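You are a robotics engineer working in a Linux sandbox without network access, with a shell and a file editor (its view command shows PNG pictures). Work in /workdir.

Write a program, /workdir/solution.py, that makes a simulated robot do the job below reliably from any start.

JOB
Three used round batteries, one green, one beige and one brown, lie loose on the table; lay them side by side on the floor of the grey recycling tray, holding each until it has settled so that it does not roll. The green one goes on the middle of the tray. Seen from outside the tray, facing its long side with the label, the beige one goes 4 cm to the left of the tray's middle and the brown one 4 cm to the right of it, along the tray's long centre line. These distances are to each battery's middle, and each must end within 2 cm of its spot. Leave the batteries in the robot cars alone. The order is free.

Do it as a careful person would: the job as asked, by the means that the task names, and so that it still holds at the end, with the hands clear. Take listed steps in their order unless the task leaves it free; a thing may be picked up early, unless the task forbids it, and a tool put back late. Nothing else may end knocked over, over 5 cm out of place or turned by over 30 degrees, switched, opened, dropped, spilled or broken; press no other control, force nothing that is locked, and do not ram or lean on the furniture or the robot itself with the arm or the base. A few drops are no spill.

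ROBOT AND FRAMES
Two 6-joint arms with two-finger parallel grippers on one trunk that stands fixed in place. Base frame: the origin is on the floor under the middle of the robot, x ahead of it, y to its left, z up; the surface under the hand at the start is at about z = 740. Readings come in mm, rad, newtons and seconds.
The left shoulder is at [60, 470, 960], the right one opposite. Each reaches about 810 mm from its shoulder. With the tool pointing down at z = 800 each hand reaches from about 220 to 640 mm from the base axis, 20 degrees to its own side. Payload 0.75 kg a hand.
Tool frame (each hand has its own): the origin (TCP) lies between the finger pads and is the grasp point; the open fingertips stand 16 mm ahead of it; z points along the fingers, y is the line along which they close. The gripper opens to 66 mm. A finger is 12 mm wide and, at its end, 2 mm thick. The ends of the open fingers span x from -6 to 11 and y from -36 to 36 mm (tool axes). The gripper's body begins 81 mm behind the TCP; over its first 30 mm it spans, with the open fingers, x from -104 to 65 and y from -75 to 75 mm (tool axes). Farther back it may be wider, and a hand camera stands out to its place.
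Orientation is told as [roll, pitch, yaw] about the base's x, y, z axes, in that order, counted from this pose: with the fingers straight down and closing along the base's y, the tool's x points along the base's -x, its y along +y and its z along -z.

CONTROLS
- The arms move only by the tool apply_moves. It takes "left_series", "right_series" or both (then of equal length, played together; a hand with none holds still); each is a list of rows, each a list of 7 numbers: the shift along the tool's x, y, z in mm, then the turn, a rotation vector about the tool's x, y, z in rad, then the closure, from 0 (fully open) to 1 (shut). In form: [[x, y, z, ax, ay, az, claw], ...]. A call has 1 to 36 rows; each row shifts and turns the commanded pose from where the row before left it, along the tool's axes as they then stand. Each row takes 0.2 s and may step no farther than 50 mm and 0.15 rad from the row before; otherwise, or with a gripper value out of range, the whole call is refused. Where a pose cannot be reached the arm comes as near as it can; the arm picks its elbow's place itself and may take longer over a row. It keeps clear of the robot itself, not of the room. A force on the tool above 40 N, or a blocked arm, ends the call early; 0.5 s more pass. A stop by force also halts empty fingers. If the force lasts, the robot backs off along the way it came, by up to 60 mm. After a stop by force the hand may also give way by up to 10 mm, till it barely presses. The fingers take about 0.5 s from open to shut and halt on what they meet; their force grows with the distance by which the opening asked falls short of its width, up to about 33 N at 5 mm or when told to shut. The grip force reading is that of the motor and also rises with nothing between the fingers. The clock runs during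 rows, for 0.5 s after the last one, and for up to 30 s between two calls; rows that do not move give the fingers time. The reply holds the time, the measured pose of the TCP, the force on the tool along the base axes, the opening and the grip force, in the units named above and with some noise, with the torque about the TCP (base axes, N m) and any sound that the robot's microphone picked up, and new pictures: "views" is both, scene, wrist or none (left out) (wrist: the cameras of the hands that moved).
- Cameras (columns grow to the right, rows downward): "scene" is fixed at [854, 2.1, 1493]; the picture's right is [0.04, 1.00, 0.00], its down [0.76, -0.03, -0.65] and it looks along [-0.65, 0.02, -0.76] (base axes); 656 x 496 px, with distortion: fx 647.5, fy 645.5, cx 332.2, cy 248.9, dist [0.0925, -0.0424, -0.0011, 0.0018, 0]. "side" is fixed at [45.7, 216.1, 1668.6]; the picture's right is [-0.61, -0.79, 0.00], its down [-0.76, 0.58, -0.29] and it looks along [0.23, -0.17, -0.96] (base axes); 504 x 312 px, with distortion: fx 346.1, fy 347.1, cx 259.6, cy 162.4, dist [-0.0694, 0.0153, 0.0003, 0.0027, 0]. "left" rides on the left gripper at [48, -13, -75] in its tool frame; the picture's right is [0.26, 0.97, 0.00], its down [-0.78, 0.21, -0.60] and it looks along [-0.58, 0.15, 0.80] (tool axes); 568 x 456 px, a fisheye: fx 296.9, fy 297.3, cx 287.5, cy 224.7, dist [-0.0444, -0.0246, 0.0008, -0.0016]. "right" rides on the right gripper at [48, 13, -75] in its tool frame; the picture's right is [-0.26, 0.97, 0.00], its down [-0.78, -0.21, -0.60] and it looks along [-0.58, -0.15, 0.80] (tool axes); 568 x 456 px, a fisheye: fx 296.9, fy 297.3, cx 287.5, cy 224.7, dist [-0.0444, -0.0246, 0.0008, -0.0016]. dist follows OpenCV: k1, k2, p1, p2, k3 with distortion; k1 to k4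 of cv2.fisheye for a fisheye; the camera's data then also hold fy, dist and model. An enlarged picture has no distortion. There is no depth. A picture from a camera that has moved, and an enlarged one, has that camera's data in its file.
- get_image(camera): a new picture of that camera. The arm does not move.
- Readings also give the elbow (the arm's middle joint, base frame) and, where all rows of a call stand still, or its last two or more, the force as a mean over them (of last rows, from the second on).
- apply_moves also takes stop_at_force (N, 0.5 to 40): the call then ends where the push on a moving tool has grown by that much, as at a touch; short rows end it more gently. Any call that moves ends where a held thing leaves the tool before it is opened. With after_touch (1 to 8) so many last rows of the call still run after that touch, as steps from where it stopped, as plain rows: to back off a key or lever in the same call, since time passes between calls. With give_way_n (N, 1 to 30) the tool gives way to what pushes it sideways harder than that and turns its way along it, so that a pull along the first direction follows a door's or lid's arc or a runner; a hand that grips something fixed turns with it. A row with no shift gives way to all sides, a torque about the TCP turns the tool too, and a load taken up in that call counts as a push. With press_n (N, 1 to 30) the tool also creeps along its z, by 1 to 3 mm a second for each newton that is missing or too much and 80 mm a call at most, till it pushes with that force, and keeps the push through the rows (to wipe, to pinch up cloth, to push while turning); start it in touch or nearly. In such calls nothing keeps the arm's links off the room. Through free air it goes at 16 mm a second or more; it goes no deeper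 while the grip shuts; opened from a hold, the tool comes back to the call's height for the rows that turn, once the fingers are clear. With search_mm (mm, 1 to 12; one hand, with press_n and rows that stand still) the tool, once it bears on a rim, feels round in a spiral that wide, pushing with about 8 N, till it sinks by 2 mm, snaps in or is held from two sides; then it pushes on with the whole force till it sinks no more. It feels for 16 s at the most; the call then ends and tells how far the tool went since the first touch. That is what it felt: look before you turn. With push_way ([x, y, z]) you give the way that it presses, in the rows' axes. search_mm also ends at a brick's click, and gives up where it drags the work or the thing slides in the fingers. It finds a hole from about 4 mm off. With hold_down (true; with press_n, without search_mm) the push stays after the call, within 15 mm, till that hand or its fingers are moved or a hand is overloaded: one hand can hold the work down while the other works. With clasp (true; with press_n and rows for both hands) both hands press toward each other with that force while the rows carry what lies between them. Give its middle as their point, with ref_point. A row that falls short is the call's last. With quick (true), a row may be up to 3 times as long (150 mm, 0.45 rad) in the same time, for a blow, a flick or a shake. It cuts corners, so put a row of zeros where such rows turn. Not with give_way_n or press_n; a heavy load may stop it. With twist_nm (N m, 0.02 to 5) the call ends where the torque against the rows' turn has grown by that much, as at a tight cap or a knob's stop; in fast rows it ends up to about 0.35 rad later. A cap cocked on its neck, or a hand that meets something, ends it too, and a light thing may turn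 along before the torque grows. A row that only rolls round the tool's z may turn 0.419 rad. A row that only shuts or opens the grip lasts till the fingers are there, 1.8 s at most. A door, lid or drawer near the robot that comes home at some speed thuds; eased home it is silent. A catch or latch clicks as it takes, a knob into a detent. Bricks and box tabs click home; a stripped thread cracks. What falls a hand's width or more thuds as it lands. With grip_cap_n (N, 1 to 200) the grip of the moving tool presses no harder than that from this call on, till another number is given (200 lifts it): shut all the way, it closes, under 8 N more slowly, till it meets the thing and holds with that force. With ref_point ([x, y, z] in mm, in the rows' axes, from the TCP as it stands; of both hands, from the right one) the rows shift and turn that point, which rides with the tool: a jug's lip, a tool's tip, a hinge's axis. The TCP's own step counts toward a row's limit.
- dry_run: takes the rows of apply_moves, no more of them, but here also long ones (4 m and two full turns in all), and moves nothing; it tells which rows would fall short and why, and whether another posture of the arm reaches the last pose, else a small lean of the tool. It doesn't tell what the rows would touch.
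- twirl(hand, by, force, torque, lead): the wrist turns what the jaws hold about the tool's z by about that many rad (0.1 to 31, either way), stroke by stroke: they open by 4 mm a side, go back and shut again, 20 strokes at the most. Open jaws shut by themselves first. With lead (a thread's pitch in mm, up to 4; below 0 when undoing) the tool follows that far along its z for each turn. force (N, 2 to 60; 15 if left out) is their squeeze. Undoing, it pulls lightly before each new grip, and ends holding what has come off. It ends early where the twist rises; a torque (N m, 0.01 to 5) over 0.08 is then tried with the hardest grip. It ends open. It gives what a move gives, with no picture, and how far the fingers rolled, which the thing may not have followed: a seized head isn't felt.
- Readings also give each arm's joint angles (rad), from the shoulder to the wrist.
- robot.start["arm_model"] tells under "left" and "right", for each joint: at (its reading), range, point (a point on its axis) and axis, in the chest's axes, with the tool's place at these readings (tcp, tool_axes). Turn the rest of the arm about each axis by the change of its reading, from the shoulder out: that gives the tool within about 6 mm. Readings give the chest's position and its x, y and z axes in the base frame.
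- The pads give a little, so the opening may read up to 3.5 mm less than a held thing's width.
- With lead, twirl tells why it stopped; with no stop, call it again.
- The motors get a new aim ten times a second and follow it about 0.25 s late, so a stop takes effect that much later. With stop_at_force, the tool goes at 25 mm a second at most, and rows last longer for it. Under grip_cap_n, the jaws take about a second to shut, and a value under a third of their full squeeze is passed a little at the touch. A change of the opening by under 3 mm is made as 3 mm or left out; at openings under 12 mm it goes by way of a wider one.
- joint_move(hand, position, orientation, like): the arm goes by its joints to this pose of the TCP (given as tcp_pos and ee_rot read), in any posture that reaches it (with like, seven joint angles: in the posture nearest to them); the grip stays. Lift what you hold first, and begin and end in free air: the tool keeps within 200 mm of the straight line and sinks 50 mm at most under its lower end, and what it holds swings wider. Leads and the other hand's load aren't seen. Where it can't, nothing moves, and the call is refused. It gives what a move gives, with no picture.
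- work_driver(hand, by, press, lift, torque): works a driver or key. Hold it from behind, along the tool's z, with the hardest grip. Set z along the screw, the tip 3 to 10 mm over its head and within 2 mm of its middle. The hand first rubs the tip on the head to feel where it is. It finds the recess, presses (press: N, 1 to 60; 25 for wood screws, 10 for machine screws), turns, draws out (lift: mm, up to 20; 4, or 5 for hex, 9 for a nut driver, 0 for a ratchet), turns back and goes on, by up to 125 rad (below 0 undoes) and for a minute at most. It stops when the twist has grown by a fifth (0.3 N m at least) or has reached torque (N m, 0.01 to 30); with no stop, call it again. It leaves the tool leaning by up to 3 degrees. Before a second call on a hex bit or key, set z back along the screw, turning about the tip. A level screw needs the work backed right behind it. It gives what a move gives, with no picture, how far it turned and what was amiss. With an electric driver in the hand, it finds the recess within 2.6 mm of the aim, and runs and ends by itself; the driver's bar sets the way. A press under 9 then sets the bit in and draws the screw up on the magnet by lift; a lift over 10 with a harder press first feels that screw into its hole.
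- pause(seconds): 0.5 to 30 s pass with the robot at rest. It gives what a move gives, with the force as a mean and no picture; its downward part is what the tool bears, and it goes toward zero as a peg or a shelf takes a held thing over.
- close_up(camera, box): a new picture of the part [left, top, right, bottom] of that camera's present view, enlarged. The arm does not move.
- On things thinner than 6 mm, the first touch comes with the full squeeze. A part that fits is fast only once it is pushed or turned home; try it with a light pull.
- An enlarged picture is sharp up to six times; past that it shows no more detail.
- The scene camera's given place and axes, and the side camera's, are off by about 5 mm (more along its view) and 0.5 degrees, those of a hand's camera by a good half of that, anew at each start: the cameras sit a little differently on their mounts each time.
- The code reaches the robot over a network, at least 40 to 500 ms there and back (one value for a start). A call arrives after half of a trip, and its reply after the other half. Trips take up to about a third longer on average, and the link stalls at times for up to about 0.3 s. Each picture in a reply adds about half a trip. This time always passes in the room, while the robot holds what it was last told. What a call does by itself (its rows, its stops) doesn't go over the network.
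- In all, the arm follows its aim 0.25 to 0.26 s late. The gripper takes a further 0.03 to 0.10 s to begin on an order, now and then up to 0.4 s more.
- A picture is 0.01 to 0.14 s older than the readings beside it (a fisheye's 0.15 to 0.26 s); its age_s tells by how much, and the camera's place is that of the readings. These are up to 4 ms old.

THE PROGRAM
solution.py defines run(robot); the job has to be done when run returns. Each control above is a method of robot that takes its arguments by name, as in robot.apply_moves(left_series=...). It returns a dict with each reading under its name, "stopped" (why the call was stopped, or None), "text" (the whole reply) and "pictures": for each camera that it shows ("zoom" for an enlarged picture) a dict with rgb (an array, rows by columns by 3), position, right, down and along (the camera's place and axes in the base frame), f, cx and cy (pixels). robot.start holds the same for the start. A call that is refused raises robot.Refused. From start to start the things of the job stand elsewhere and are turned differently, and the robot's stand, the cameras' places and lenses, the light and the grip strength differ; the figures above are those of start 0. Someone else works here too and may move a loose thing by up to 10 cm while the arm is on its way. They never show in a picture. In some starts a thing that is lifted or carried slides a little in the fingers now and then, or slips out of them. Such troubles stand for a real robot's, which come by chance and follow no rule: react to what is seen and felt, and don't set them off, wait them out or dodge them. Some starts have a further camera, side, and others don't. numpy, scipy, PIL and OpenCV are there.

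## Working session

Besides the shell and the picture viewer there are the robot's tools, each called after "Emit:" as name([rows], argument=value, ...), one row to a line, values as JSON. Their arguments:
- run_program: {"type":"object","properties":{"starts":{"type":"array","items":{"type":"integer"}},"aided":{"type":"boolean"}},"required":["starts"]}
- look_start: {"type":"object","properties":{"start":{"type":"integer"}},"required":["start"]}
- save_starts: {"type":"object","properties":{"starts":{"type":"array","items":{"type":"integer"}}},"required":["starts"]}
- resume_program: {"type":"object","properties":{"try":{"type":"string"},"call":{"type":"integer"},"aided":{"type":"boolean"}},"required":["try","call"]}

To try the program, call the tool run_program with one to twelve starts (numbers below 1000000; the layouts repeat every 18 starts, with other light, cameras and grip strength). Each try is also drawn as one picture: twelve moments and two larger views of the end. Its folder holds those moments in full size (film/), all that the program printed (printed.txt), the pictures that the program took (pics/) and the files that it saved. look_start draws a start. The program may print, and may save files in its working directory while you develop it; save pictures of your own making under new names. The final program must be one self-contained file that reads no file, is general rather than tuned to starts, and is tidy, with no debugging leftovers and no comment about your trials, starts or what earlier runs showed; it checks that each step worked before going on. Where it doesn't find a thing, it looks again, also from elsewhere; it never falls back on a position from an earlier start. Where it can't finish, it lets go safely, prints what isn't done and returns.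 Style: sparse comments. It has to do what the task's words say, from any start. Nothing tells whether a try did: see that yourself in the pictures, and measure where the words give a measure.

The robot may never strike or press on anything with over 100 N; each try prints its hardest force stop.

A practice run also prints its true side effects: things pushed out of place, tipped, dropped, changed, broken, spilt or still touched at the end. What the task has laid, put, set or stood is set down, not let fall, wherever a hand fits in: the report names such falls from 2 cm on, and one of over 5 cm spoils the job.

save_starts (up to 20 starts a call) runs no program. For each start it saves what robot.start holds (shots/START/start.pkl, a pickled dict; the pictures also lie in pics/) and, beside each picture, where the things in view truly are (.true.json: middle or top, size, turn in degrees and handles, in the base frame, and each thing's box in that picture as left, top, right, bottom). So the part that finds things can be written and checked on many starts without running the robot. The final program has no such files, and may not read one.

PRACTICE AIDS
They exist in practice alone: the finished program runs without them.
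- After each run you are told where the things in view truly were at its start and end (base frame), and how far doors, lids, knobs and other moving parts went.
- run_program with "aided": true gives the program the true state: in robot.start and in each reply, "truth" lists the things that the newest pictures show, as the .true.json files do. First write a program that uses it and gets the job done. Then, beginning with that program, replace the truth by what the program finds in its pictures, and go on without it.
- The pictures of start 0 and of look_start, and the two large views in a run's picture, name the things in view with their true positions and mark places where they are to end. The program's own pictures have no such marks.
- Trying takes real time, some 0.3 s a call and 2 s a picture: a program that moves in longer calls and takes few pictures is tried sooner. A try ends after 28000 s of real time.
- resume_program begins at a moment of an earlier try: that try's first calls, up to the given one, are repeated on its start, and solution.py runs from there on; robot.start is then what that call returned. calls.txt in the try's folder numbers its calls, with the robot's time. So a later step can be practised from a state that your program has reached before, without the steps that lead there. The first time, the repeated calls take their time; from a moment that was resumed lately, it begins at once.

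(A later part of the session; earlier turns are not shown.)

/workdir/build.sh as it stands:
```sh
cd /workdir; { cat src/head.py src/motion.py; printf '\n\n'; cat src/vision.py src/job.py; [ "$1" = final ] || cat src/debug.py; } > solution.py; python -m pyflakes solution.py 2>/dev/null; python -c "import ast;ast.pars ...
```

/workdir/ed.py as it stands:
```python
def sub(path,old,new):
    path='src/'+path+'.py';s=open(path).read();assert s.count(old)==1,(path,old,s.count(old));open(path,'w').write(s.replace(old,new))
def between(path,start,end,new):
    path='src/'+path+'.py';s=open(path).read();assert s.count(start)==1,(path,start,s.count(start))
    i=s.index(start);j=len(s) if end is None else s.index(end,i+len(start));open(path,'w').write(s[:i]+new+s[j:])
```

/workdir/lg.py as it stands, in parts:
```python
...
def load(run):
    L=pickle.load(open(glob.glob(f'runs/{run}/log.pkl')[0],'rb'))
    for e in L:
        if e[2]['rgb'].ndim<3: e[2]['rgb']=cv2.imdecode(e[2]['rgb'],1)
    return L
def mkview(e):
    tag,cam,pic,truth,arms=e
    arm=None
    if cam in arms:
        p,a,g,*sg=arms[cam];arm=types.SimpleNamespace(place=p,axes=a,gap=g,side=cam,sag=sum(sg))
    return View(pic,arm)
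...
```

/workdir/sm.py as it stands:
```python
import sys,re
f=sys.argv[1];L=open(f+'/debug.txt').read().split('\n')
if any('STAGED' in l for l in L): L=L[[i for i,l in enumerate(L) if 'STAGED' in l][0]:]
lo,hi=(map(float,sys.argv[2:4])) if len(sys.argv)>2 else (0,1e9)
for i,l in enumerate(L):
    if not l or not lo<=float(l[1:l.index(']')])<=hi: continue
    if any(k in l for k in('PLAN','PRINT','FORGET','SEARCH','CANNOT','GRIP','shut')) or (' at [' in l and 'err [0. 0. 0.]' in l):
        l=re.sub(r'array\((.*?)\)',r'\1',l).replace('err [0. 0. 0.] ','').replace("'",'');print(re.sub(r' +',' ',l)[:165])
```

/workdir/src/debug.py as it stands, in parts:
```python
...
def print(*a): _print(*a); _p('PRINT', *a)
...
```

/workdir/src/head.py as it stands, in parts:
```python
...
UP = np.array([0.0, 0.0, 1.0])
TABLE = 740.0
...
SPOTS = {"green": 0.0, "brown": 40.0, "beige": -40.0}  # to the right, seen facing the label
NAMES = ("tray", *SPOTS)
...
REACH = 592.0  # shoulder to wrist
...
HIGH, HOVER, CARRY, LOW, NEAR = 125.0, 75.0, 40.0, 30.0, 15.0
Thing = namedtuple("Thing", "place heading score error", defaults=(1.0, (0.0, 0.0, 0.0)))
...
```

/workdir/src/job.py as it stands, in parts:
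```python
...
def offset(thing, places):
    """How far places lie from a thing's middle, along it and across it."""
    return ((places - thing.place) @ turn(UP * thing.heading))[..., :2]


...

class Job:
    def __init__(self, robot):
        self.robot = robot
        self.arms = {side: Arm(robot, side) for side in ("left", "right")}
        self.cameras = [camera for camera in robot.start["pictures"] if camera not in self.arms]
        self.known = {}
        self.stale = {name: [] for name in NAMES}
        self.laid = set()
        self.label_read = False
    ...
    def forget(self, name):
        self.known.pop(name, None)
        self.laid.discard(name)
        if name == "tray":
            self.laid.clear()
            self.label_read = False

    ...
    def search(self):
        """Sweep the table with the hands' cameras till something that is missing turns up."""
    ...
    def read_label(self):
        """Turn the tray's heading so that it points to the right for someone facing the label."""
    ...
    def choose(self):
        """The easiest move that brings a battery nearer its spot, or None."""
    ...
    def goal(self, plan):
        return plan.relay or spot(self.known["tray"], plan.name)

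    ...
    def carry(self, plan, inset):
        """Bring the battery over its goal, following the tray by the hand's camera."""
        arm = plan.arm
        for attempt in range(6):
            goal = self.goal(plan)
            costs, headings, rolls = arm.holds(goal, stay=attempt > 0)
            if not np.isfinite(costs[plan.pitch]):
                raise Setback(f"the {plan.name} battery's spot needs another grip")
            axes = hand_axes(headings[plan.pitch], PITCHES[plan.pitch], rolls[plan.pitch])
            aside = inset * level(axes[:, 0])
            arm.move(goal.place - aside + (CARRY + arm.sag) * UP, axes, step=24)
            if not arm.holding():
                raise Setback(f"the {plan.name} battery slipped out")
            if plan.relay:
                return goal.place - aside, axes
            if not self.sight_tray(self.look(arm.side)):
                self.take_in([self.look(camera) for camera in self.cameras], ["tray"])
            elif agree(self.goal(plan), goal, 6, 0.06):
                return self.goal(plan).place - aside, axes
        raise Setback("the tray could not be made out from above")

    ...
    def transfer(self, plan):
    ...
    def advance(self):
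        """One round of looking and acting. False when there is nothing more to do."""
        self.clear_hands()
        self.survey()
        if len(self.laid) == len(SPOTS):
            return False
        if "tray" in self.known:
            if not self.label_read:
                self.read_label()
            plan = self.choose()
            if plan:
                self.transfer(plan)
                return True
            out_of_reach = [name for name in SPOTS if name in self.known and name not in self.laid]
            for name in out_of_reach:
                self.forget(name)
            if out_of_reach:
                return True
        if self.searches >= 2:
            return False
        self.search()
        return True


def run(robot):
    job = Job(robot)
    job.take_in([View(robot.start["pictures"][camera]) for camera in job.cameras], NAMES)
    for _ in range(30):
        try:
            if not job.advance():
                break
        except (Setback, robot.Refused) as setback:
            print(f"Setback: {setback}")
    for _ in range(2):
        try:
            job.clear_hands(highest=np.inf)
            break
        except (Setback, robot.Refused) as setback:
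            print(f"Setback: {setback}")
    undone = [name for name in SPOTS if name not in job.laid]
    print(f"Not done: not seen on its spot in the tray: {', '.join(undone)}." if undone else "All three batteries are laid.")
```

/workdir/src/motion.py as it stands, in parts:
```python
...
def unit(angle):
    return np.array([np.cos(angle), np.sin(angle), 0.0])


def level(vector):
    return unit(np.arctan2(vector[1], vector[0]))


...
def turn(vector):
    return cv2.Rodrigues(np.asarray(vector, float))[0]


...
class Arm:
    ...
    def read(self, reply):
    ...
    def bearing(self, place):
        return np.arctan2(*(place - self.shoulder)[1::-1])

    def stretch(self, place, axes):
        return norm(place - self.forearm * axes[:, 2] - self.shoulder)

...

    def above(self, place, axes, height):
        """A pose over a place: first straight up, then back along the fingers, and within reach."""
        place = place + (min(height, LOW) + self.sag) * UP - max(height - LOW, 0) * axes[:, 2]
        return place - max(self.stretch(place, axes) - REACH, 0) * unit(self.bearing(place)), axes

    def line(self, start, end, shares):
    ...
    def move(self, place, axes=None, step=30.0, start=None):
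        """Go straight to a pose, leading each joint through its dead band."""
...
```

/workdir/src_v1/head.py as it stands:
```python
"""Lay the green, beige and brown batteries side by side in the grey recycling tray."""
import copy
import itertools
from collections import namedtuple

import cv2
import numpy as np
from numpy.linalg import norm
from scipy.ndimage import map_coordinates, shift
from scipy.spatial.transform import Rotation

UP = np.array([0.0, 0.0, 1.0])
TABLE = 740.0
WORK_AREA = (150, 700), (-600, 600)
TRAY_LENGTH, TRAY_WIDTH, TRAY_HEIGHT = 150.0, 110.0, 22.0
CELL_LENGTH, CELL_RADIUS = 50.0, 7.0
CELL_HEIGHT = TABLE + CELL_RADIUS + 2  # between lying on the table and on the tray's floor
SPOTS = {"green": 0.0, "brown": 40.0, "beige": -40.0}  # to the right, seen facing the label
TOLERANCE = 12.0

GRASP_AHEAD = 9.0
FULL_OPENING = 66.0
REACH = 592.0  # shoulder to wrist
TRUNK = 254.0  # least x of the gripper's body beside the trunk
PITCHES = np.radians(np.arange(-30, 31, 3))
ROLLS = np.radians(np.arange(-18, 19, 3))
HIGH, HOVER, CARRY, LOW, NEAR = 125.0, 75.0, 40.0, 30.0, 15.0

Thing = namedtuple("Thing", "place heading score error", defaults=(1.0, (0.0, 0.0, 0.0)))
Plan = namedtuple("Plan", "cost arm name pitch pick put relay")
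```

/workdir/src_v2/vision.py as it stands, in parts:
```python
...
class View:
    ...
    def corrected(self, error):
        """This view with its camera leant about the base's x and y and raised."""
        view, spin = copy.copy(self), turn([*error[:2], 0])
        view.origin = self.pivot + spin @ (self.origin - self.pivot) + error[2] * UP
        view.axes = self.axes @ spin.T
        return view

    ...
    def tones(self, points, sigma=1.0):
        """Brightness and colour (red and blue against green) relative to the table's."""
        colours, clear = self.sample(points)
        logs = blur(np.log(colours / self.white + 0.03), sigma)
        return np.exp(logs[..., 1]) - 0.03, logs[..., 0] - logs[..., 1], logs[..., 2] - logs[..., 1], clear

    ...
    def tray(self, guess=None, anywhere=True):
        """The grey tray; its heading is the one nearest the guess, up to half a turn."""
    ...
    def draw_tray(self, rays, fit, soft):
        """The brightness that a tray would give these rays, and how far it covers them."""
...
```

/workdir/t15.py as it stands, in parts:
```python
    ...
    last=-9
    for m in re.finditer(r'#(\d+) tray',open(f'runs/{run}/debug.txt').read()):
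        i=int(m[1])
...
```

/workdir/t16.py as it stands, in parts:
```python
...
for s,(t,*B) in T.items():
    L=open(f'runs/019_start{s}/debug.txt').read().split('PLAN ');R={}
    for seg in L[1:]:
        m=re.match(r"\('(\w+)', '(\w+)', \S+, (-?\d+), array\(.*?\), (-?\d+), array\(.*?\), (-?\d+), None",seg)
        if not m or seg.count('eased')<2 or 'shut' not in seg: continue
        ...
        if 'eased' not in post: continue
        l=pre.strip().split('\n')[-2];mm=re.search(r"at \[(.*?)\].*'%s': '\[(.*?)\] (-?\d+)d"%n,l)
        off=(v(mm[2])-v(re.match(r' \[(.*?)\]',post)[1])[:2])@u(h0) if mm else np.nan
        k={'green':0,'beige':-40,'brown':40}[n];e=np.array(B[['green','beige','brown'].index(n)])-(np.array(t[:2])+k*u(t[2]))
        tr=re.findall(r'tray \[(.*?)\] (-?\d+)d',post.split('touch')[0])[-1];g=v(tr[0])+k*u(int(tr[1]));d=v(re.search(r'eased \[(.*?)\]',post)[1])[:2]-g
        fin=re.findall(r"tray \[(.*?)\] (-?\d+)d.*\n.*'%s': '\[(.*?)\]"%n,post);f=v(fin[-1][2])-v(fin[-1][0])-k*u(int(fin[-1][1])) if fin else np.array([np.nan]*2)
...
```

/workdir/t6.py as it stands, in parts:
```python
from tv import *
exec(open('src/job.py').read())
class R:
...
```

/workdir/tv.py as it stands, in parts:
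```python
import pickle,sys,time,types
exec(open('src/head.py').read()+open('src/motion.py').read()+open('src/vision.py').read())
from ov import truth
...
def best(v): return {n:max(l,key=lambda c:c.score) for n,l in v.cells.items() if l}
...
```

```bash
cd /workdir && awk -F'[][]' '$2>=400' runs/020_start19/debug.txt | grep -v survey | cut -c1-215 | sed 's/err \[[^]]*\] //' | head -14; python sm.py runs/020_start19 0 300 | cut -c1-150; python sm.py runs/020_start23 270 400 | grep -v shut | tail -3
```

```text
[400]   eased [305.2 180.6 747.9] 4 56.6/-1 56.7/-4 56.9/-4
[400]   #74 at [305.2 180.6 747.9] gap 34 sag -1.2 {'green': '[305.9 177.7] 74d s0.76 off[2.6 1.5]'} {'brown', 'beige'}
[402]   shut [305.4 180.3 748. ] gap 12.8
[406]   #75 tray [348.7  44.8] 190d s0.69 [-0.9 -1.3 -3.7]
[417]   touch [347.   47.8 752.1] gap 13.2 8 65.8/5 63.5/5 61.7/5 61.3/7 61.1/9
[421]   eased [347.2  47.6 752.6] 2 61.3/0 61.6/-0
[431]   #76 tray [351.3  40. ] 189d s0.75 [-0.7 -1.9 -3. ]
[431]   #76 at [348.8  45.8 836.4] gap 66 sag -1.2 {'green': '[344.2  46.3] 100d s0.82 off[-1.2 -4.4]', 'brown': '[310.8  47.4] 101d s0.92 off[ -9. -37.]', 'beige': '[386.3  56. ] 98d s0.97 off[
[431]   #77 tray [350.4  39.7] 189d s0.75 [-1.  -1.6 -3.4]
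[431]   #77 at [348.8  45.8 836.4] gap 66 sag -1.2 {'green': '[343.6  46. ] 100d s0.83 off[-1.  -5.1]', 'brown': '[310.3  46.9] 101d s0.94 off[ -8.6 -37.5]', 'beige': '[385.6  56. ] 99d s0.98 of
[437] PLAN ('brown', 'left', 0.7, 0, array([ 0., -0.]), -79, array([ 0., -0.]), -81, None, 0.0, array([0., 0.]), 27, 0.7)
[444]   #80 tray [351.2  47. ] 190d s0.72 [ 0.4 -2.2 -5.4]
[444]   #80 at [310.5  45.5 823.2] gap 66 sag 0.0 {'green': '[344.9  50.1] 99d s0.90 off[ 0.9 34.7]', 'brown': '[311.5  51.7] 100d s0.90 off[-5.9  2.1]', 'beige': '[387.7  63.8] 100d s0.41 off[-
[444]   #81 tray [350.9  47.1] 190d s0.71 [ 0.4 -2.1 -5.4]
[155] PLAN (brown, left, 0.0, 0, [ 0., -0.], -82, [ 0., -0.], -84, None, 0.0, [0., 0.], 34, 0.0)
[168] PLAN (beige, left, 0.1, 0, [ 0., -0.], -90, [ 0., -0.], -80, None, 0.0, [0., 0.], 34, 0.0)
[176] GRIP 0.0 [0. 0.] 34 0.0 room 233.7
[194] #38 at [399.3 365.4 747.7] gap 34 sag -1.5 {beige: [401.8 360.6] 91d s0.84 off[4.8 2.3]} {brown}
[196] shut [400.8 365. 748. ] gap 12.8
[237] PLAN (green, left, 39.7, -6, [-6. , -0.8], -83, [-3. , -5.2], -30, [318. 168.] 150d s1.00, 1.57, [ 0.5, -4. ], 63, 34.5)
[252] GRIP 1.57 [-0.5 4. ] 63 12.3 room 0.4
[264] #50 at [361.5 -1.3 753.5] gap 63 sag 4.2 {beige: [384.1 59.7] 100d s0.57 off[-56. 33.1]} {brown, beige}
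[266] shut [361.8 -1.5 753.3] gap 49.2
[326] #51 at [342.3 17.6 751.7] gap 28 sag 2.6 {green: [331.7 8.2] -150d s0.37 off[-13.8 -2.7]} {beige, brown}
[376] PLAN (beige, left, 11.3, 0, [ 0., -0.], -114, [ 0., -0.], -100, None, 0.0, [7.6, 9.8], 28, 11.2)
[390] GRIP 0.0 [8. 9.4] 28 9.7 room -2.0
```

View /workdir/runs/020_start23/film.png

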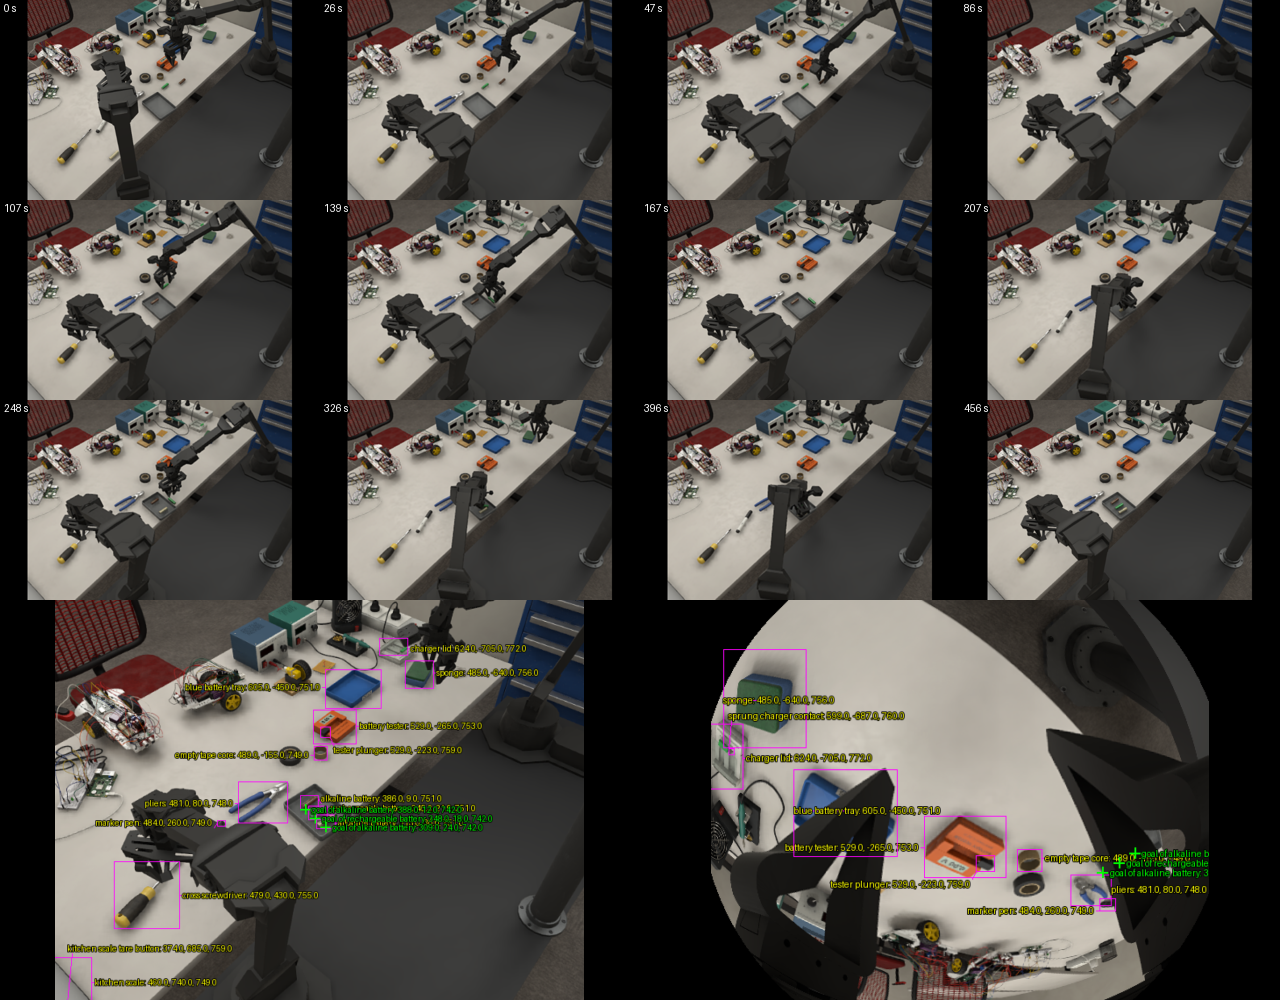

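```bash
cd /workdir && cat lg.py | cut -c1-220 | head -30; export OMP_NUM_THREADS=1 OPENBLAS_NUM_THREADS=1; python lg.py 020_start19:75,76,80 2>&1 | tail -5
```

```text
import pickle,sys,types,glob
from dv import *
def load(run):
    L=pickle.load(open(glob.glob(f'runs/{run}/log.pkl')[0],'rb'))
    for e in L:
        if e[2]['rgb'].ndim<3: e[2]['rgb']=cv2.imdecode(e[2]['rgb'],1)
    return L
def mkview(e):
    tag,cam,pic,truth,arms=e
    arm=None
    if cam in arms:
        p,a,g,*sg=arms[cam];arm=types.SimpleNamespace(place=p,axes=a,gap=g,side=cam,sag=sum(sg))
    return View(pic,arm)
if __name__=='__main__':
    ims=[];lab=[]
    for a in sys.argv[1:]:
        run,idx=a.split(':');L=load(run)
        for i in map(int,idx.split(',')):
            v=mkview(L[i]);t=v.tray();f=best(v);print(run,i,L[i][1],v.white,t and (t.place[:2],round(np.degrees(t.heading)),round(t.score,2),np.degrees(t.error[:2]),round(t.error[2])),{n:round(c.score,2) for n,c in f.ite
            ims.append(draw(v,t,False,f));lab.append(f'{run} {i}')
    mosaic(ims,'/tmp/a.png',min(4,len(ims)),labels=lab)
020_start19 75 left [222.1 208.3 189.9] (array([349.4,  44.7]), 10, np.float64(0.69), array([-0.9, -1.6]), -4) {'brown': np.float64(0.86), 'beige': np.float64(0.32)}
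020_start19 76 left [207.1 193.7 176.3] (array([350.6,  39.7]), 9, np.float64(0.75), array([-0.9, -1.6]), -3) {'green': np.float64(0.78), 'brown': np.float64(0.92), 'beige': np.float64(0.97)}
020_start19 80 left [203.8 190.6 173.5] (array([351.3,  47.2]), 10, np.float64(0.72), array([ 0.4, -2.3]), -6) {'green': np.float64(0.86), 'brown': np.float64(0.94), 'beige': np.float64(0.44)}
```

View /tmp/a.png

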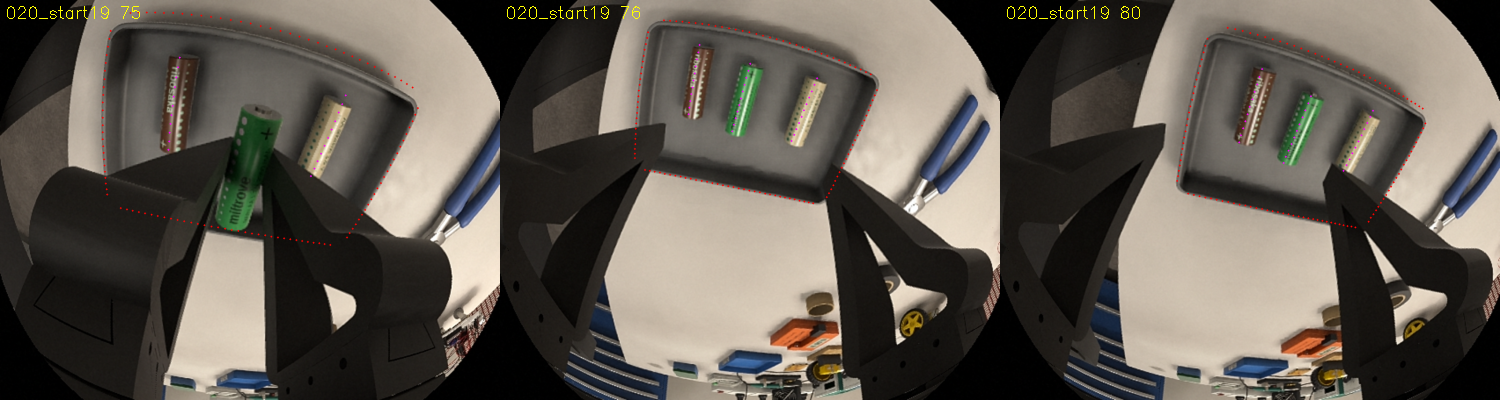

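```bash
cd /workdir && cat > t17.py <<'EOF'
import sys,re
from lg import *
from multiprocessing import Pool
exec(open('src/job.py').read().split('class Job')[0])
T={1:((349,39,-172),(346,38),(391,43),(309,31)),3:((352,-23,15),(348,-23),(306,-24),(386,-12)),4:((388,109,-176),(390,109),(431,115),(347,107)),5:((349,18,-9),(348,23),(308,26),(386,16)),6:((343,120,157),(341,113),(380,101),(306,132)),7:((365,60,173),(357,60),(406,56),(318,58)),12:((326,72,-6),(321,67),(288,73),(369,68)),15:((308,138,-163),(302,136),(341,150),(272,125)),16:((389,106,-166),(391,107),(427,115),(352,101)),17:((338,2,40),(344,9),(307,-26),(372,33))}
T={f'019_start{s}':(v,0) for s,v in T.items()}
T['020_start19']=(((350,34,-172),(343,43),(384,50),(311,44)),60);T['020_start23']=(((348,18,-9),(345,21),(313,30),(386,9)),66);T['020_start20']=(((290,32,-105),(288,35),(297,75),(279,-6)),50);T['020_start25']=(((365,58,173),(369,59),(405,54),(316,65)),31)
import os
if not os.path.exists('/tmp/t17.pkl'):
    D=[]
    for run,(tr,first) in T.items():
        L=load(run);last=-9
        for m in re.finditer(r'#(\d+) tray \[(.*?)\] (-?\d+)d',open(f'runs/{run}/debug.txt').read()):
            i=int(m[1])
            if i<first or (i==last+1 and L[i][4][L[i][1]][2]>60 and L[last][4][L[last][1]][2]>60): continue
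            last=i;D.append((run,i,L[i],tr,Thing(np.r_[[float(x) for x in m[2].split()],TABLE],np.radians(int(m[3])))))
    pickle.dump([d[:4]+(tuple(d[4]),) for d in D],open('/tmp/t17.pkl','wb'))
D=pickle.load(open('/tmp/t17.pkl','rb'))
def one(d):
    run,i,e,tr,g=d;v=mkview(e);g=Thing(*g);t=v.tray(g._replace(place=g.place+[3,-3,0]),anywhere=False)
    if not t: return (run,i,e[4][e[1]][2],np.nan,np.nan,0,0)
    F=best(v.corrected(t.error));true=Thing(np.r_[tr[0][:2],TABLE],np.radians(tr[0][2]));errs=[]
    for n,p in zip(('green','beige','brown'),tr[1:]):
        if n in F and F[n].score>0.6:
            x=offset(t,F[n].place)-offset(true,np.r_[p,0])
            if norm(x)<14: errs.append(turn(UP*t.heading)@np.r_[x,0])
    if not errs: return (run,i,e[4][e[1]][2],np.inf,np.inf,t.score,t.error[2])
    x=np.mean(errs,0);h=level(-v.arm.axes[:,0]);return (run,i,e[4][e[1]][2],x@h,x@np.cross(UP,h),t.score,t.error[2])
def report(tag):
    with Pool(8) as p: R=p.map(one,D)
    for nm,sel in (('carry',lambda r:r[2]<30),('hover',lambda r:r[2]>30)):
        A=np.array([r[3:] for r in R if sel(r)]);ok=np.isfinite(A[:,0])
        print(tag,nm,f"n{ok.sum()} lost{np.isnan(A[:,0]).sum()} mean {A[ok,:2].mean(0)} sd {A[ok,:2].std(0)} max {norm(A[ok,:2],axis=1).max():.1f} score {A[:,2].mean():.2f} min {A[:,2].min():.2f} dz {A[:,3].mean():.1f}")
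    return R
if __name__=='__main__':
    src=open('src/vision.py').read()
    for var in sys.argv[1:] or ['']:
        s=src
        for ch in filter(None,var.split(';;')):
            a,b=ch.split('=>');assert a in s,a;s=s.replace(a,b)
        import lg;g=dict(globals());exec(s,g);lg.View=g['View'];R=report(var[-50:])
        print('   ',[(r[0][9:],r[1],round(r[3],1),round(r[4],1)) for r in sorted([r for r in R if np.isfinite(r[3])],key=lambda r:-np.hypot(r[3],r[4]))[:4]].__repr__().replace('np.float64',''))
EOF
nproc; export OMP_NUM_THREADS=1 OPENBLAS_NUM_THREADS=1; time python t17.py '' 'stages=(7, 3, 1.5)=>stages=(7, 3, 1.5, 1.0)' 'sharpen=0.7=>sharpen=0.95' '0.05, 0.05, 4, 0.3=>0.05, 0.05, 2, 0.3'
```

```text
2
 carry n30 lost1 mean [2.1 0.6] sd [2.8 3.4] max 9.3 score 0.76 min 0.00 dz -0.0
 hover n39 lost0 mean [1.9 0. ] sd [1.6 1. ] max 5.6 score 0.81 min 0.72 dz 0.1
    [('3', 43, (8.3), (4.3)), ('16', 20, (6.8), (5.1)), ('16', 19, (5.5), (5.7)), ('5', 20, (-2.5), (-7.2))]
stages=(7, 3, 1.5)=>stages=(7, 3, 1.5, 1.0) carry n28 lost1 mean [1.9 0.2] sd [2.6 3.2] max 8.9 score 0.76 min 0.00 dz 0.2
stages=(7, 3, 1.5)=>stages=(7, 3, 1.5, 1.0) hover n39 lost0 mean [ 1.7 -0.1] sd [1.7 1.1] max 6.3 score 0.81 min 0.71 dz 0.3
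    [('16', 20, (6.9), (5.6)), ('19', 75, (8.2), (-1.9)), ('16', 19, (5.6), (6.2)), ('6', 38, (6.4), (-0.9))]
sharpen=0.7=>sharpen=0.95 carry n28 lost3 mean [2.4 0.7] sd [2.7 3.3] max 8.6 score 0.68 min 0.00 dz 0.3
sharpen=0.7=>sharpen=0.95 hover n39 lost0 mean [1.9 0.1] sd [1.6 1.4] max 6.3 score 0.79 min 0.65 dz 0.2
    [('3', 43, (7.4), (4.4)), ('16', 20, (6.3), (5.5)), ('16', 19, (5.0), (6.0)), ('19', 75, (6.9), (-1.5))]
0.05, 0.05, 4, 0.3=>0.05, 0.05, 2, 0.3 carry n30 lost0 mean [2.2 0.1] sd [2.7 3.4] max 9.3 score 0.77 min 0.58 dz 0.1
0.05, 0.05, 4, 0.3=>0.05, 0.05, 2, 0.3 hover n39 lost0 mean [ 1.9 -0.1] sd [1.7 1.1] max 6.0 score 0.81 min 0.73 dz 0.2
    [('3', 43, (8.3), (4.3)), ('16', 20, (6.1), (5.3)), ('16', 19, (4.9), (5.9)), ('7', 34, (3.4), (-6.8))]
real	3m27.128s
user	6m31.977s
sys	0m9.016s
```

```bash
cd /workdir && cat > t18.py <<'EOF'
from t17 import *
for d in D:
    if (d[0][9:],d[1]) not in [('19',75),('3',43),('16',20),('19',80)]: continue
    run,i,e,tr,g=d;v=mkview(e);g=Thing(*g);t=v.tray(g,anywhere=False);c=v.corrected(t.error);fit=np.r_[t.place[:2],t.heading,t.error,0]
    print(run,i,'cam',offset(t,c.origin),round(c.origin[2]-TABLE),np.degrees(t.error[:2]),round(t.error[2]))
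    for k in range(4):
        o,a=unit(t.heading+k*np.pi/2),unit(t.heading+k*np.pi/2+np.pi/2);h,w=((75,40),(55,60))[k%2]
        ds=np.arange(-15,16,1.5);P=t.place+22*UP+(h+ds)[:,None,None]*o+np.arange(-w,w)[None,:,None]*a
        l,r,b,cl=c.tones(P,0.3);ok=(cl&(np.hypot(r,b)<.1)).all(0)
        if ok.sum()<15: continue
        m=v.draw_tray((P-c.origin)@c.axes.T,fit,0.6)[0]
        print(' ',k,'obs',' '.join('%2d'%min(99,x*100) for x in l[:,ok].mean(1)));print('    mod',' '.join('%2d'%min(99,x*100) for x in m[:,ok].mean(1)))
EOF
OMP_NUM_THREADS=1 python t18.py
```

```text
019_start3 43 cam [-54.9  51.3] 121 [0.8 1. ] 0
  0 obs 23 24 24 25 25 26 27 29 36 52 76 92 97 97 98 98 99 99 99 99 99
    mod 32 32 32 32 32 32 32 32 43 53 93 97 97 98 98 98 98 99 99 99 99
  1 obs 50 50 45 35 48 43 36 33 37 41 46 53 61 67 70 71 72 73 74 74 75
    mod 56 55 54 53 51 49 47 44 45 52 59 66 71 75 79 82 85 87 89 91 92
  2 obs 37 34 31 28 26 26 17 15 20 34 40 59 63 65 68 70 72 75 78 80 83
    mod 55 54 52 50 47 44 37 32 43 53 69 75 79 82 85 87 89 91 92 93 94
019_start16 20 cam [ 57.5 -62.3] 120 [ 1.  -1.2] 2
  0 obs 45 42 39 36 34 32 28 25 27 35 46 56 66 68 72 74 77 79 82 84 86
    mod 56 54 52 51 48 45 41 32 43 52 68 74 78 81 84 86 88 90 92 93 94
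  2 obs 24 24 25 25 26 27 28 28 34 50 76 93 94 94 94 94 94 93 91 89 87
    mod 32 32 32 32 32 32 32 32 43 53 93 97 97 98 98 98 98 99 99 99 99
  3 obs 49 48 47 45 44 43 43 46 44 47 49 52 56 58 61 65 71 75 76 77 78
    mod 55 54 53 52 51 50 48 46 49 52 43 59 65 71 75 79 82 84 87 89 90
020_start19 75 cam [ 13.5 -52. ] 129 [-1.  -1.3] -4
  0 obs 35 38 30 24 23 25 26 28 32 48 55 68 71 73 76 78 79 81 81 81 81
    mod 47 44 34 32 32 32 32 32 43 53 83 88 90 91 92 94 94 95 96 96 97
  2 obs 21 19 19 20 20 21 22 24 27 43 71 93 94 95 96 97 97 97 98 98 98
    mod 32 32 32 32 32 32 32 32 43 53 88 93 94 94 95 96 96 97 97 98 98
  3 obs 39 39 41 35 30 53 40 36 39 44 48 54 61 69 73 74 74 74 74 75 76
    mod 55 54 53 52 51 49 46 43 45 52 59 66 71 75 79 82 85 87 89 90 92
020_start19 80 cam [ 56.8 -54.4] 162 [ 0.3 -2.1] -5
  0 obs 51 50 48 46 45 50 36 34 40 61 50 61 63 65 68 71 76 80 83 86 89
    mod 56 54 53 51 49 46 43 33 43 52 65 71 75 79 82 84 87 89 90 92 93
  1 obs 19 16 14 15 16 17 18 19 20 27 50 76 86 87 88 89 89 90 90 90 91
    mod 32 32 32 32 32 32 32 32 43 53 88 92 93 94 95 95 96 97 97 97 98
  2 obs 22 22 23 24 25 26 27 28 33 53 81 97 99 99 99 99 99 99 99 99 99
    mod 32 32 32 32 32 32 32 32 43 53 90 94 95 95 96 97 97 97 98 98 98
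  3 obs 43 43 44 46 37 39 54 41 38 40 45 49 54 62 71 76 78 78 78 79 79
    mod 55 55 54 52 51 49 47 44 47 52 57 64 69 73 77 80 83 86 88 89 91
```

```bash
cd /workdir && export OMP_NUM_THREADS=1 OPENBLAS_NUM_THREADS=1; A='return miss[usable] - sharpen * blur(miss, 4)[usable] / blur(usable, 4)[usable]'
time python t17.py '1 - 0.47 * np.exp(-np.maximum(base, 0) / 11)=>1 - 0.57 * np.exp(-np.maximum(base, 0) / 12)' \
"$A=>if sharpen: miss = usable * np.log(drawn / np.maximum(light, 0.1)) / 0.12
                return miss[usable] - (sharpen > 0) * blur(miss, 3)[usable] / blur(usable, 3)[usable] #log3" \
"$A=>if sharpen: miss = usable * np.log(drawn / np.maximum(light, 0.1)) / 0.12
                return miss[usable] - (sharpen > 0) * blur(miss, 1.5)[usable] / blur(usable, 1.5)[usable] #log1.5" \
"$A=>if pitch < 4 and sharpen >= 0: miss = usable * np.log(drawn / np.maximum(light, 0.1)) / 0.12
                return miss[usable] - (pitch < 4 and sharpen >= 0) * blur(miss, 2)[usable] / blur(usable, 2)[usable] #log2both;;misses(fit, 0)=>misses(fit, -1)" \
"blur(miss, 4)[usable] / blur(usable, 4)[usable]=>blur(miss, 2)[usable] / blur(usable, 2)[usable];;sharpen=0.7 if pitch < 2=>sharpen=0.9 if pitch < 4;;1 - 0.47 * np.exp(-np.maximum(base, 0) / 11)=>1 - 0.55 * np.exp(-np.maximum(base, 0) / 12)" | grep -v "^ *return\|^$" | sed 's/^.*\(.\{22\}\) \(carry\|hover\)/\1 \2/'
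```

```text
maximum(base, 0) / 12) carry n31 lost0 mean [0.6 0.3] sd [3.3 3.7] max 12.4 score 0.77 min 0.59 dz 0.1
maximum(base, 0) / 12) hover n39 lost0 mean [1.2 0.1] sd [1.4 1.1] max 4.1 score 0.80 min 0.72 dz 0.7
    [('5', 20, (-8.3), (-9.1)), ('16', 20, (6.1), (5.3)), ('3', 43, (7.0), (3.9)), ('16', 19, (5.3), (5.9))]
able, 3)[usable] #log3 carry n15 lost23 mean [2.7 0.2] sd [2.5 3.5] max 8.5 score 0.43 min 0.00 dz 0.3
able, 3)[usable] #log3 hover n38 lost1 mean [ 1.8 -0. ] sd [1.7 0.9] max 6.6 score 0.74 min 0.00 dz 0.5
    [('16', 20, (6.4), (5.6)), ('16', 19, (5.2), (5.7)), ('6', 38, (6.8), (-1.2)), ('19', 66, (6.6), (-0.7))]
, 1.5)[usable] #log1.5 carry n15 lost24 mean [2.4 0.3] sd [2.7 3.8] max 8.8 score 0.42 min 0.00 dz 0.4
, 1.5)[usable] #log1.5 hover n38 lost1 mean [ 1.8 -0.1] sd [1.7 1.1] max 6.7 score 0.74 min 0.00 dz 0.6
    [('16', 20, (6.5), (5.9)), ('16', 19, (4.7), (6.4)), ('6', 38, (6.9), (-1.1)), ('6', 26, (-1.9), (6.6))]
t, 0)=>misses(fit, -1) carry n14 lost25 mean [3.2 0.5] sd [2.8 3.7] max 7.7 score 0.41 min 0.00 dz 0.4
t, 0)=>misses(fit, -1) hover n37 lost2 mean [1.3 0. ] sd [1.5 1.1] max 5.0 score 0.72 min 0.00 dz 0.7
    [('16', 20, (5.7), (5.3)), ('16', 19, (4.2), (6.1)), ('6', 26, (3.9), (6.2)), ('6', 38, (7.1), (-1.2))]
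maximum(base, 0) / 12) carry n27 lost3 mean [1.6 0. ] sd [3.  3.5] max 8.1 score 0.72 min 0.00 dz 0.4
maximum(base, 0) / 12) hover n39 lost0 mean [1.3 0. ] sd [1.4 1.3] max 4.1 score 0.80 min 0.64 dz 0.6
    [('16', 20, (5.9), (5.6)), ('16', 19, (5.1), (6.1)), ('7', 34, (0.4), (-7.5)), ('6', 38, (6.6), (-1.1))]
real	2m57.207s
user	5m37.839s
sys	0m9.275s
```

```bash
cd /workdir && python - <<'EOF'
from ed import *
sub('vision','1 - 0.47 * np.exp(-np.maximum(base, 0) / 11)','1 - 0.52 * np.exp(-np.maximum(base, 0) / 12)')
sub('job','''        arm = plan.arm
        for attempt in range(6):''','''        arm, height = plan.arm, CARRY
        for attempt in range(6):''')
sub('job','arm.move(goal.place - aside + (CARRY + arm.sag) * UP, axes, step=24)','arm.move(*arm.within_reach(goal.place - aside + (height + arm.sag) * UP, axes), step=24)')
sub('job','''for camera in self.cameras], ["tray"])
''','''for camera in self.cameras], ["tray"])
                height = min(height + 15, HOVER + 10)
''')
sub('motion','''    def above(self, place, axes, height):
        """A pose over a place: first straight up, then back along the fingers, and within reach."""
        place = place + (min(height, LOW) + self.sag) * UP - max(height - LOW, 0) * axes[:, 2]
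        return place - max(self.stretch(place, axes) - REACH, 0) * unit(self.bearing(place)), axes
''','''    def within_reach(self, place, axes):
        return place - max(self.stretch(place, axes) - REACH, 0) * unit(self.bearing(place)), axes

    def above(self, place, axes, height):
        """A pose over a place: first straight up, then back along the fingers."""
        return self.within_reach(place + (min(height, LOW) + self.sag) * UP - max(height - LOW, 0) * axes[:, 2], axes)
''')
between('job','''        if "tray" in self.known:
            if not self.label_read:''','def run(','''        if len(self.known) < len(NAMES) and self.searches < 2:
            self.search()
            return True
        if "tray" not in self.known:
            return False
        if not self.label_read:
            self.read_label()
        plan = self.choose()
        if plan:
            self.transfer(plan)
            return True
        out_of_reach = [name for name in SPOTS if name in self.known and name not in self.laid]
        for name in out_of_reach:
            self.forget(name)
        return bool(out_of_reach)


''')
EOF
sh build.sh; export OMP_NUM_THREADS=1 OPENBLAS_NUM_THREADS=1; python tv.py 0 78 | tail -12 | cut -c1-200; python t17.py ''
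```

```text
['side'] green 75 err [ 4.4  7.  14.7] yaw [0.4 1.  3.6] score [57.4 75.1 81.2] miss [1, 24, 49]
['side'] brown 72 err [ 4.3  7.4 13.8] yaw [1.4 2.8 4.1] score [32.9 43.1 66.3] miss [16, 31, 33, 45, 46, 60]
    BAD (69, 'side', 'brown') [176.2  -0.3] 0.47 [219.9  22.9 749. ]
    BAD (72, 'side', 'brown') [ 85.8 -29.2] 0.39 [ 427.4 -183.8  749. ]
    BAD (72, 'side', 'brown') [331.6  41. ] 0.33 [441.9 134.8 749. ]
    BAD (72, 'side', 'brown') [728.8  12.4] 0.41 [551.4 538.8 749. ]
    BAD (75, 'side', 'brown') [408.5  21.4] 0.31 [207.4  33.7 749. ]
['side'] beige 76 err [ 4.2  6.4 15.7] yaw [0.5 1.8 3.4] score [37.9 72.1 80.9] miss [22, 73]
    BAD (20, 'side', 'beige') [317.9 -65.5] 0.37 [401.6 480.7 749. ]
    BAD (48, 'side', 'beige') [336.3 -63.1] 0.38 [445.6 526.5 749. ]
    BAD (55, 'side', 'beige') [183.4 -61.4] 0.33 [503.2 514.6 749. ]
['side'] tray 76 err [ 4.6  7.7 15.3] yaw [0.3 0.7 1.7] score [63.4 80.9 90.2] miss [2, 54]
 carry n30 lost0 mean [0.9 0.1] sd [3.2 3.8] max 11.7 score 0.77 min 0.59 dz 0.0
 hover n39 lost0 mean [1.4 0.1] sd [1.3 1. ] max 4.4 score 0.81 min 0.72 dz 0.5
    [('5', 20, (-7.7), (-8.8)), ('16', 20, (6.3), (5.4)), ('16', 19, (4.6), (6.1)), ('7', 34, (1.0), (-7.3))]
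```

```bash
cd /workdir && export OMP_NUM_THREADS=1 OPENBLAS_NUM_THREADS=1; python tv.py 0 78 | grep -v BAD | head -4 | cut -c1-200; cat > t19.py <<'EOF'
from t17 import *
u=lambda d:np.array([np.cos(np.radians(d)),np.sin(np.radians(d))])
vv=lambda s:np.array([float(x) for x in s.split()])
C=[]
for run,((t,*B),first) in T.items():
    if first: continue
    R={}
    for seg in open(f'runs/{run}/debug.txt').read().split('PLAN ')[1:]:
        m=re.match(r"\('(\w+)', '(\w+)', \S+, (-?\d+), array\(.*?\), (-?\d+), array\(.*?\), (-?\d+), None",seg)
        if not m or 'shut' not in seg: continue
        n,arm,p,h0,h1=m.groups();h0=int(h0);h1=int(h1);pre,post=seg.split('shut',1)
        if 'eased' not in post: continue
        mm=re.search(r"at \[(.*?)\].*'%s': '\[(.*?)\] (-?\d+)d"%n,pre.strip().split('\n')[-2]);off=(vv(mm[2])-vv(re.match(r' \[(.*?)\]',post)[1])[:2])@u(h0)
        k={'green':0,'beige':-40,'brown':40}[n];e=np.array(B[['green','beige','brown'].index(n)])-(np.array(t[:2])+k*u(t[2]))
        i=int(re.findall(r'#(\d+) tray \[',post.split('touch')[0])[-1]);implied=vv(re.search(r'eased \[(.*?)\]',post)[1])[:2]+off*u(h1)-e
        R[n]=([d for d in D if d[0]==run and d[1]==i][0],k,implied,h1)
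    C+=R.values()
def f(c):
    (run,i,e,tr,g),k,implied,h=c;g=Thing(*g);t=mkview(e).tray(g._replace(place=g.place+[3,-3,0]),anywhere=False)
    x=(t.place+k*unit(t.heading))[:2]-implied if t else np.full(2,np.nan);return x@u(h),x@u(h+90)
src=open('src/vision.py').read();import lg
for var in sys.argv[1:]:
    s=src
    for ch in filter(None,var.split(';;')):
        a,b=ch.split('=>');assert a in s,a;s=s.replace(a,b)
    g=dict(globals());exec(s,g);lg.View=g['View']
    with Pool(2) as p: A=np.array(p.map(f,C))
    print(var[-40:],len(A),'mean',np.nanmean(A,0),'sd',np.nanstd(A,0),'worst',np.sort(norm(A,axis=1))[-5:])
EOF
python t19.py '' '0.52 * np.exp(-np.maximum(base, 0) / 12)=>0.47 * np.exp(-np.maximum(base, 0) / 11)' '0.52 * np=>0.57 * np' '0.05, 0.05, 4, 0.3=>0.035, 0.035, 3, 0.3'
```

```text
69.4407389163971
['scene'] green 78 err [ 7.2 13.5 19.8] yaw [1.2 3.2 6.1] score [60.4 79.1 87.2] miss []
['scene'] brown 78 err [ 6.9 14.  20.4] yaw [1.7 4.  6.2] score [34.4 71.3 85.6] miss []
['scene'] beige 78 err [ 7.6 13.7 21.4] yaw [2.4 5.1 7.8] score [59.  78.4 85.6] miss []
 30 mean [-0.1 -0.1] sd [3.8 3.2] worst [ 7.6  8.4  9.   9.  11.1]
0.47 * np.exp(-np.maximum(base, 0) / 11) 30 mean [-1.  -0.1] sd [3.6 3.2] worst [ 8.4  8.7  8.8 12.5  nan]
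0.52 * np=>0.57 * np 30 mean [ 0.5 -0. ] sd [3.9 3.1] worst [ 7.3  7.7  9.2  9.4 10. ]
0.05, 0.05, 4, 0.3=>0.035, 0.035, 3, 0.3 30 mean [-0.1 -0. ] sd [3.9 3.6] worst [ 8.4  8.9  9.2  9.4 10.4]
```

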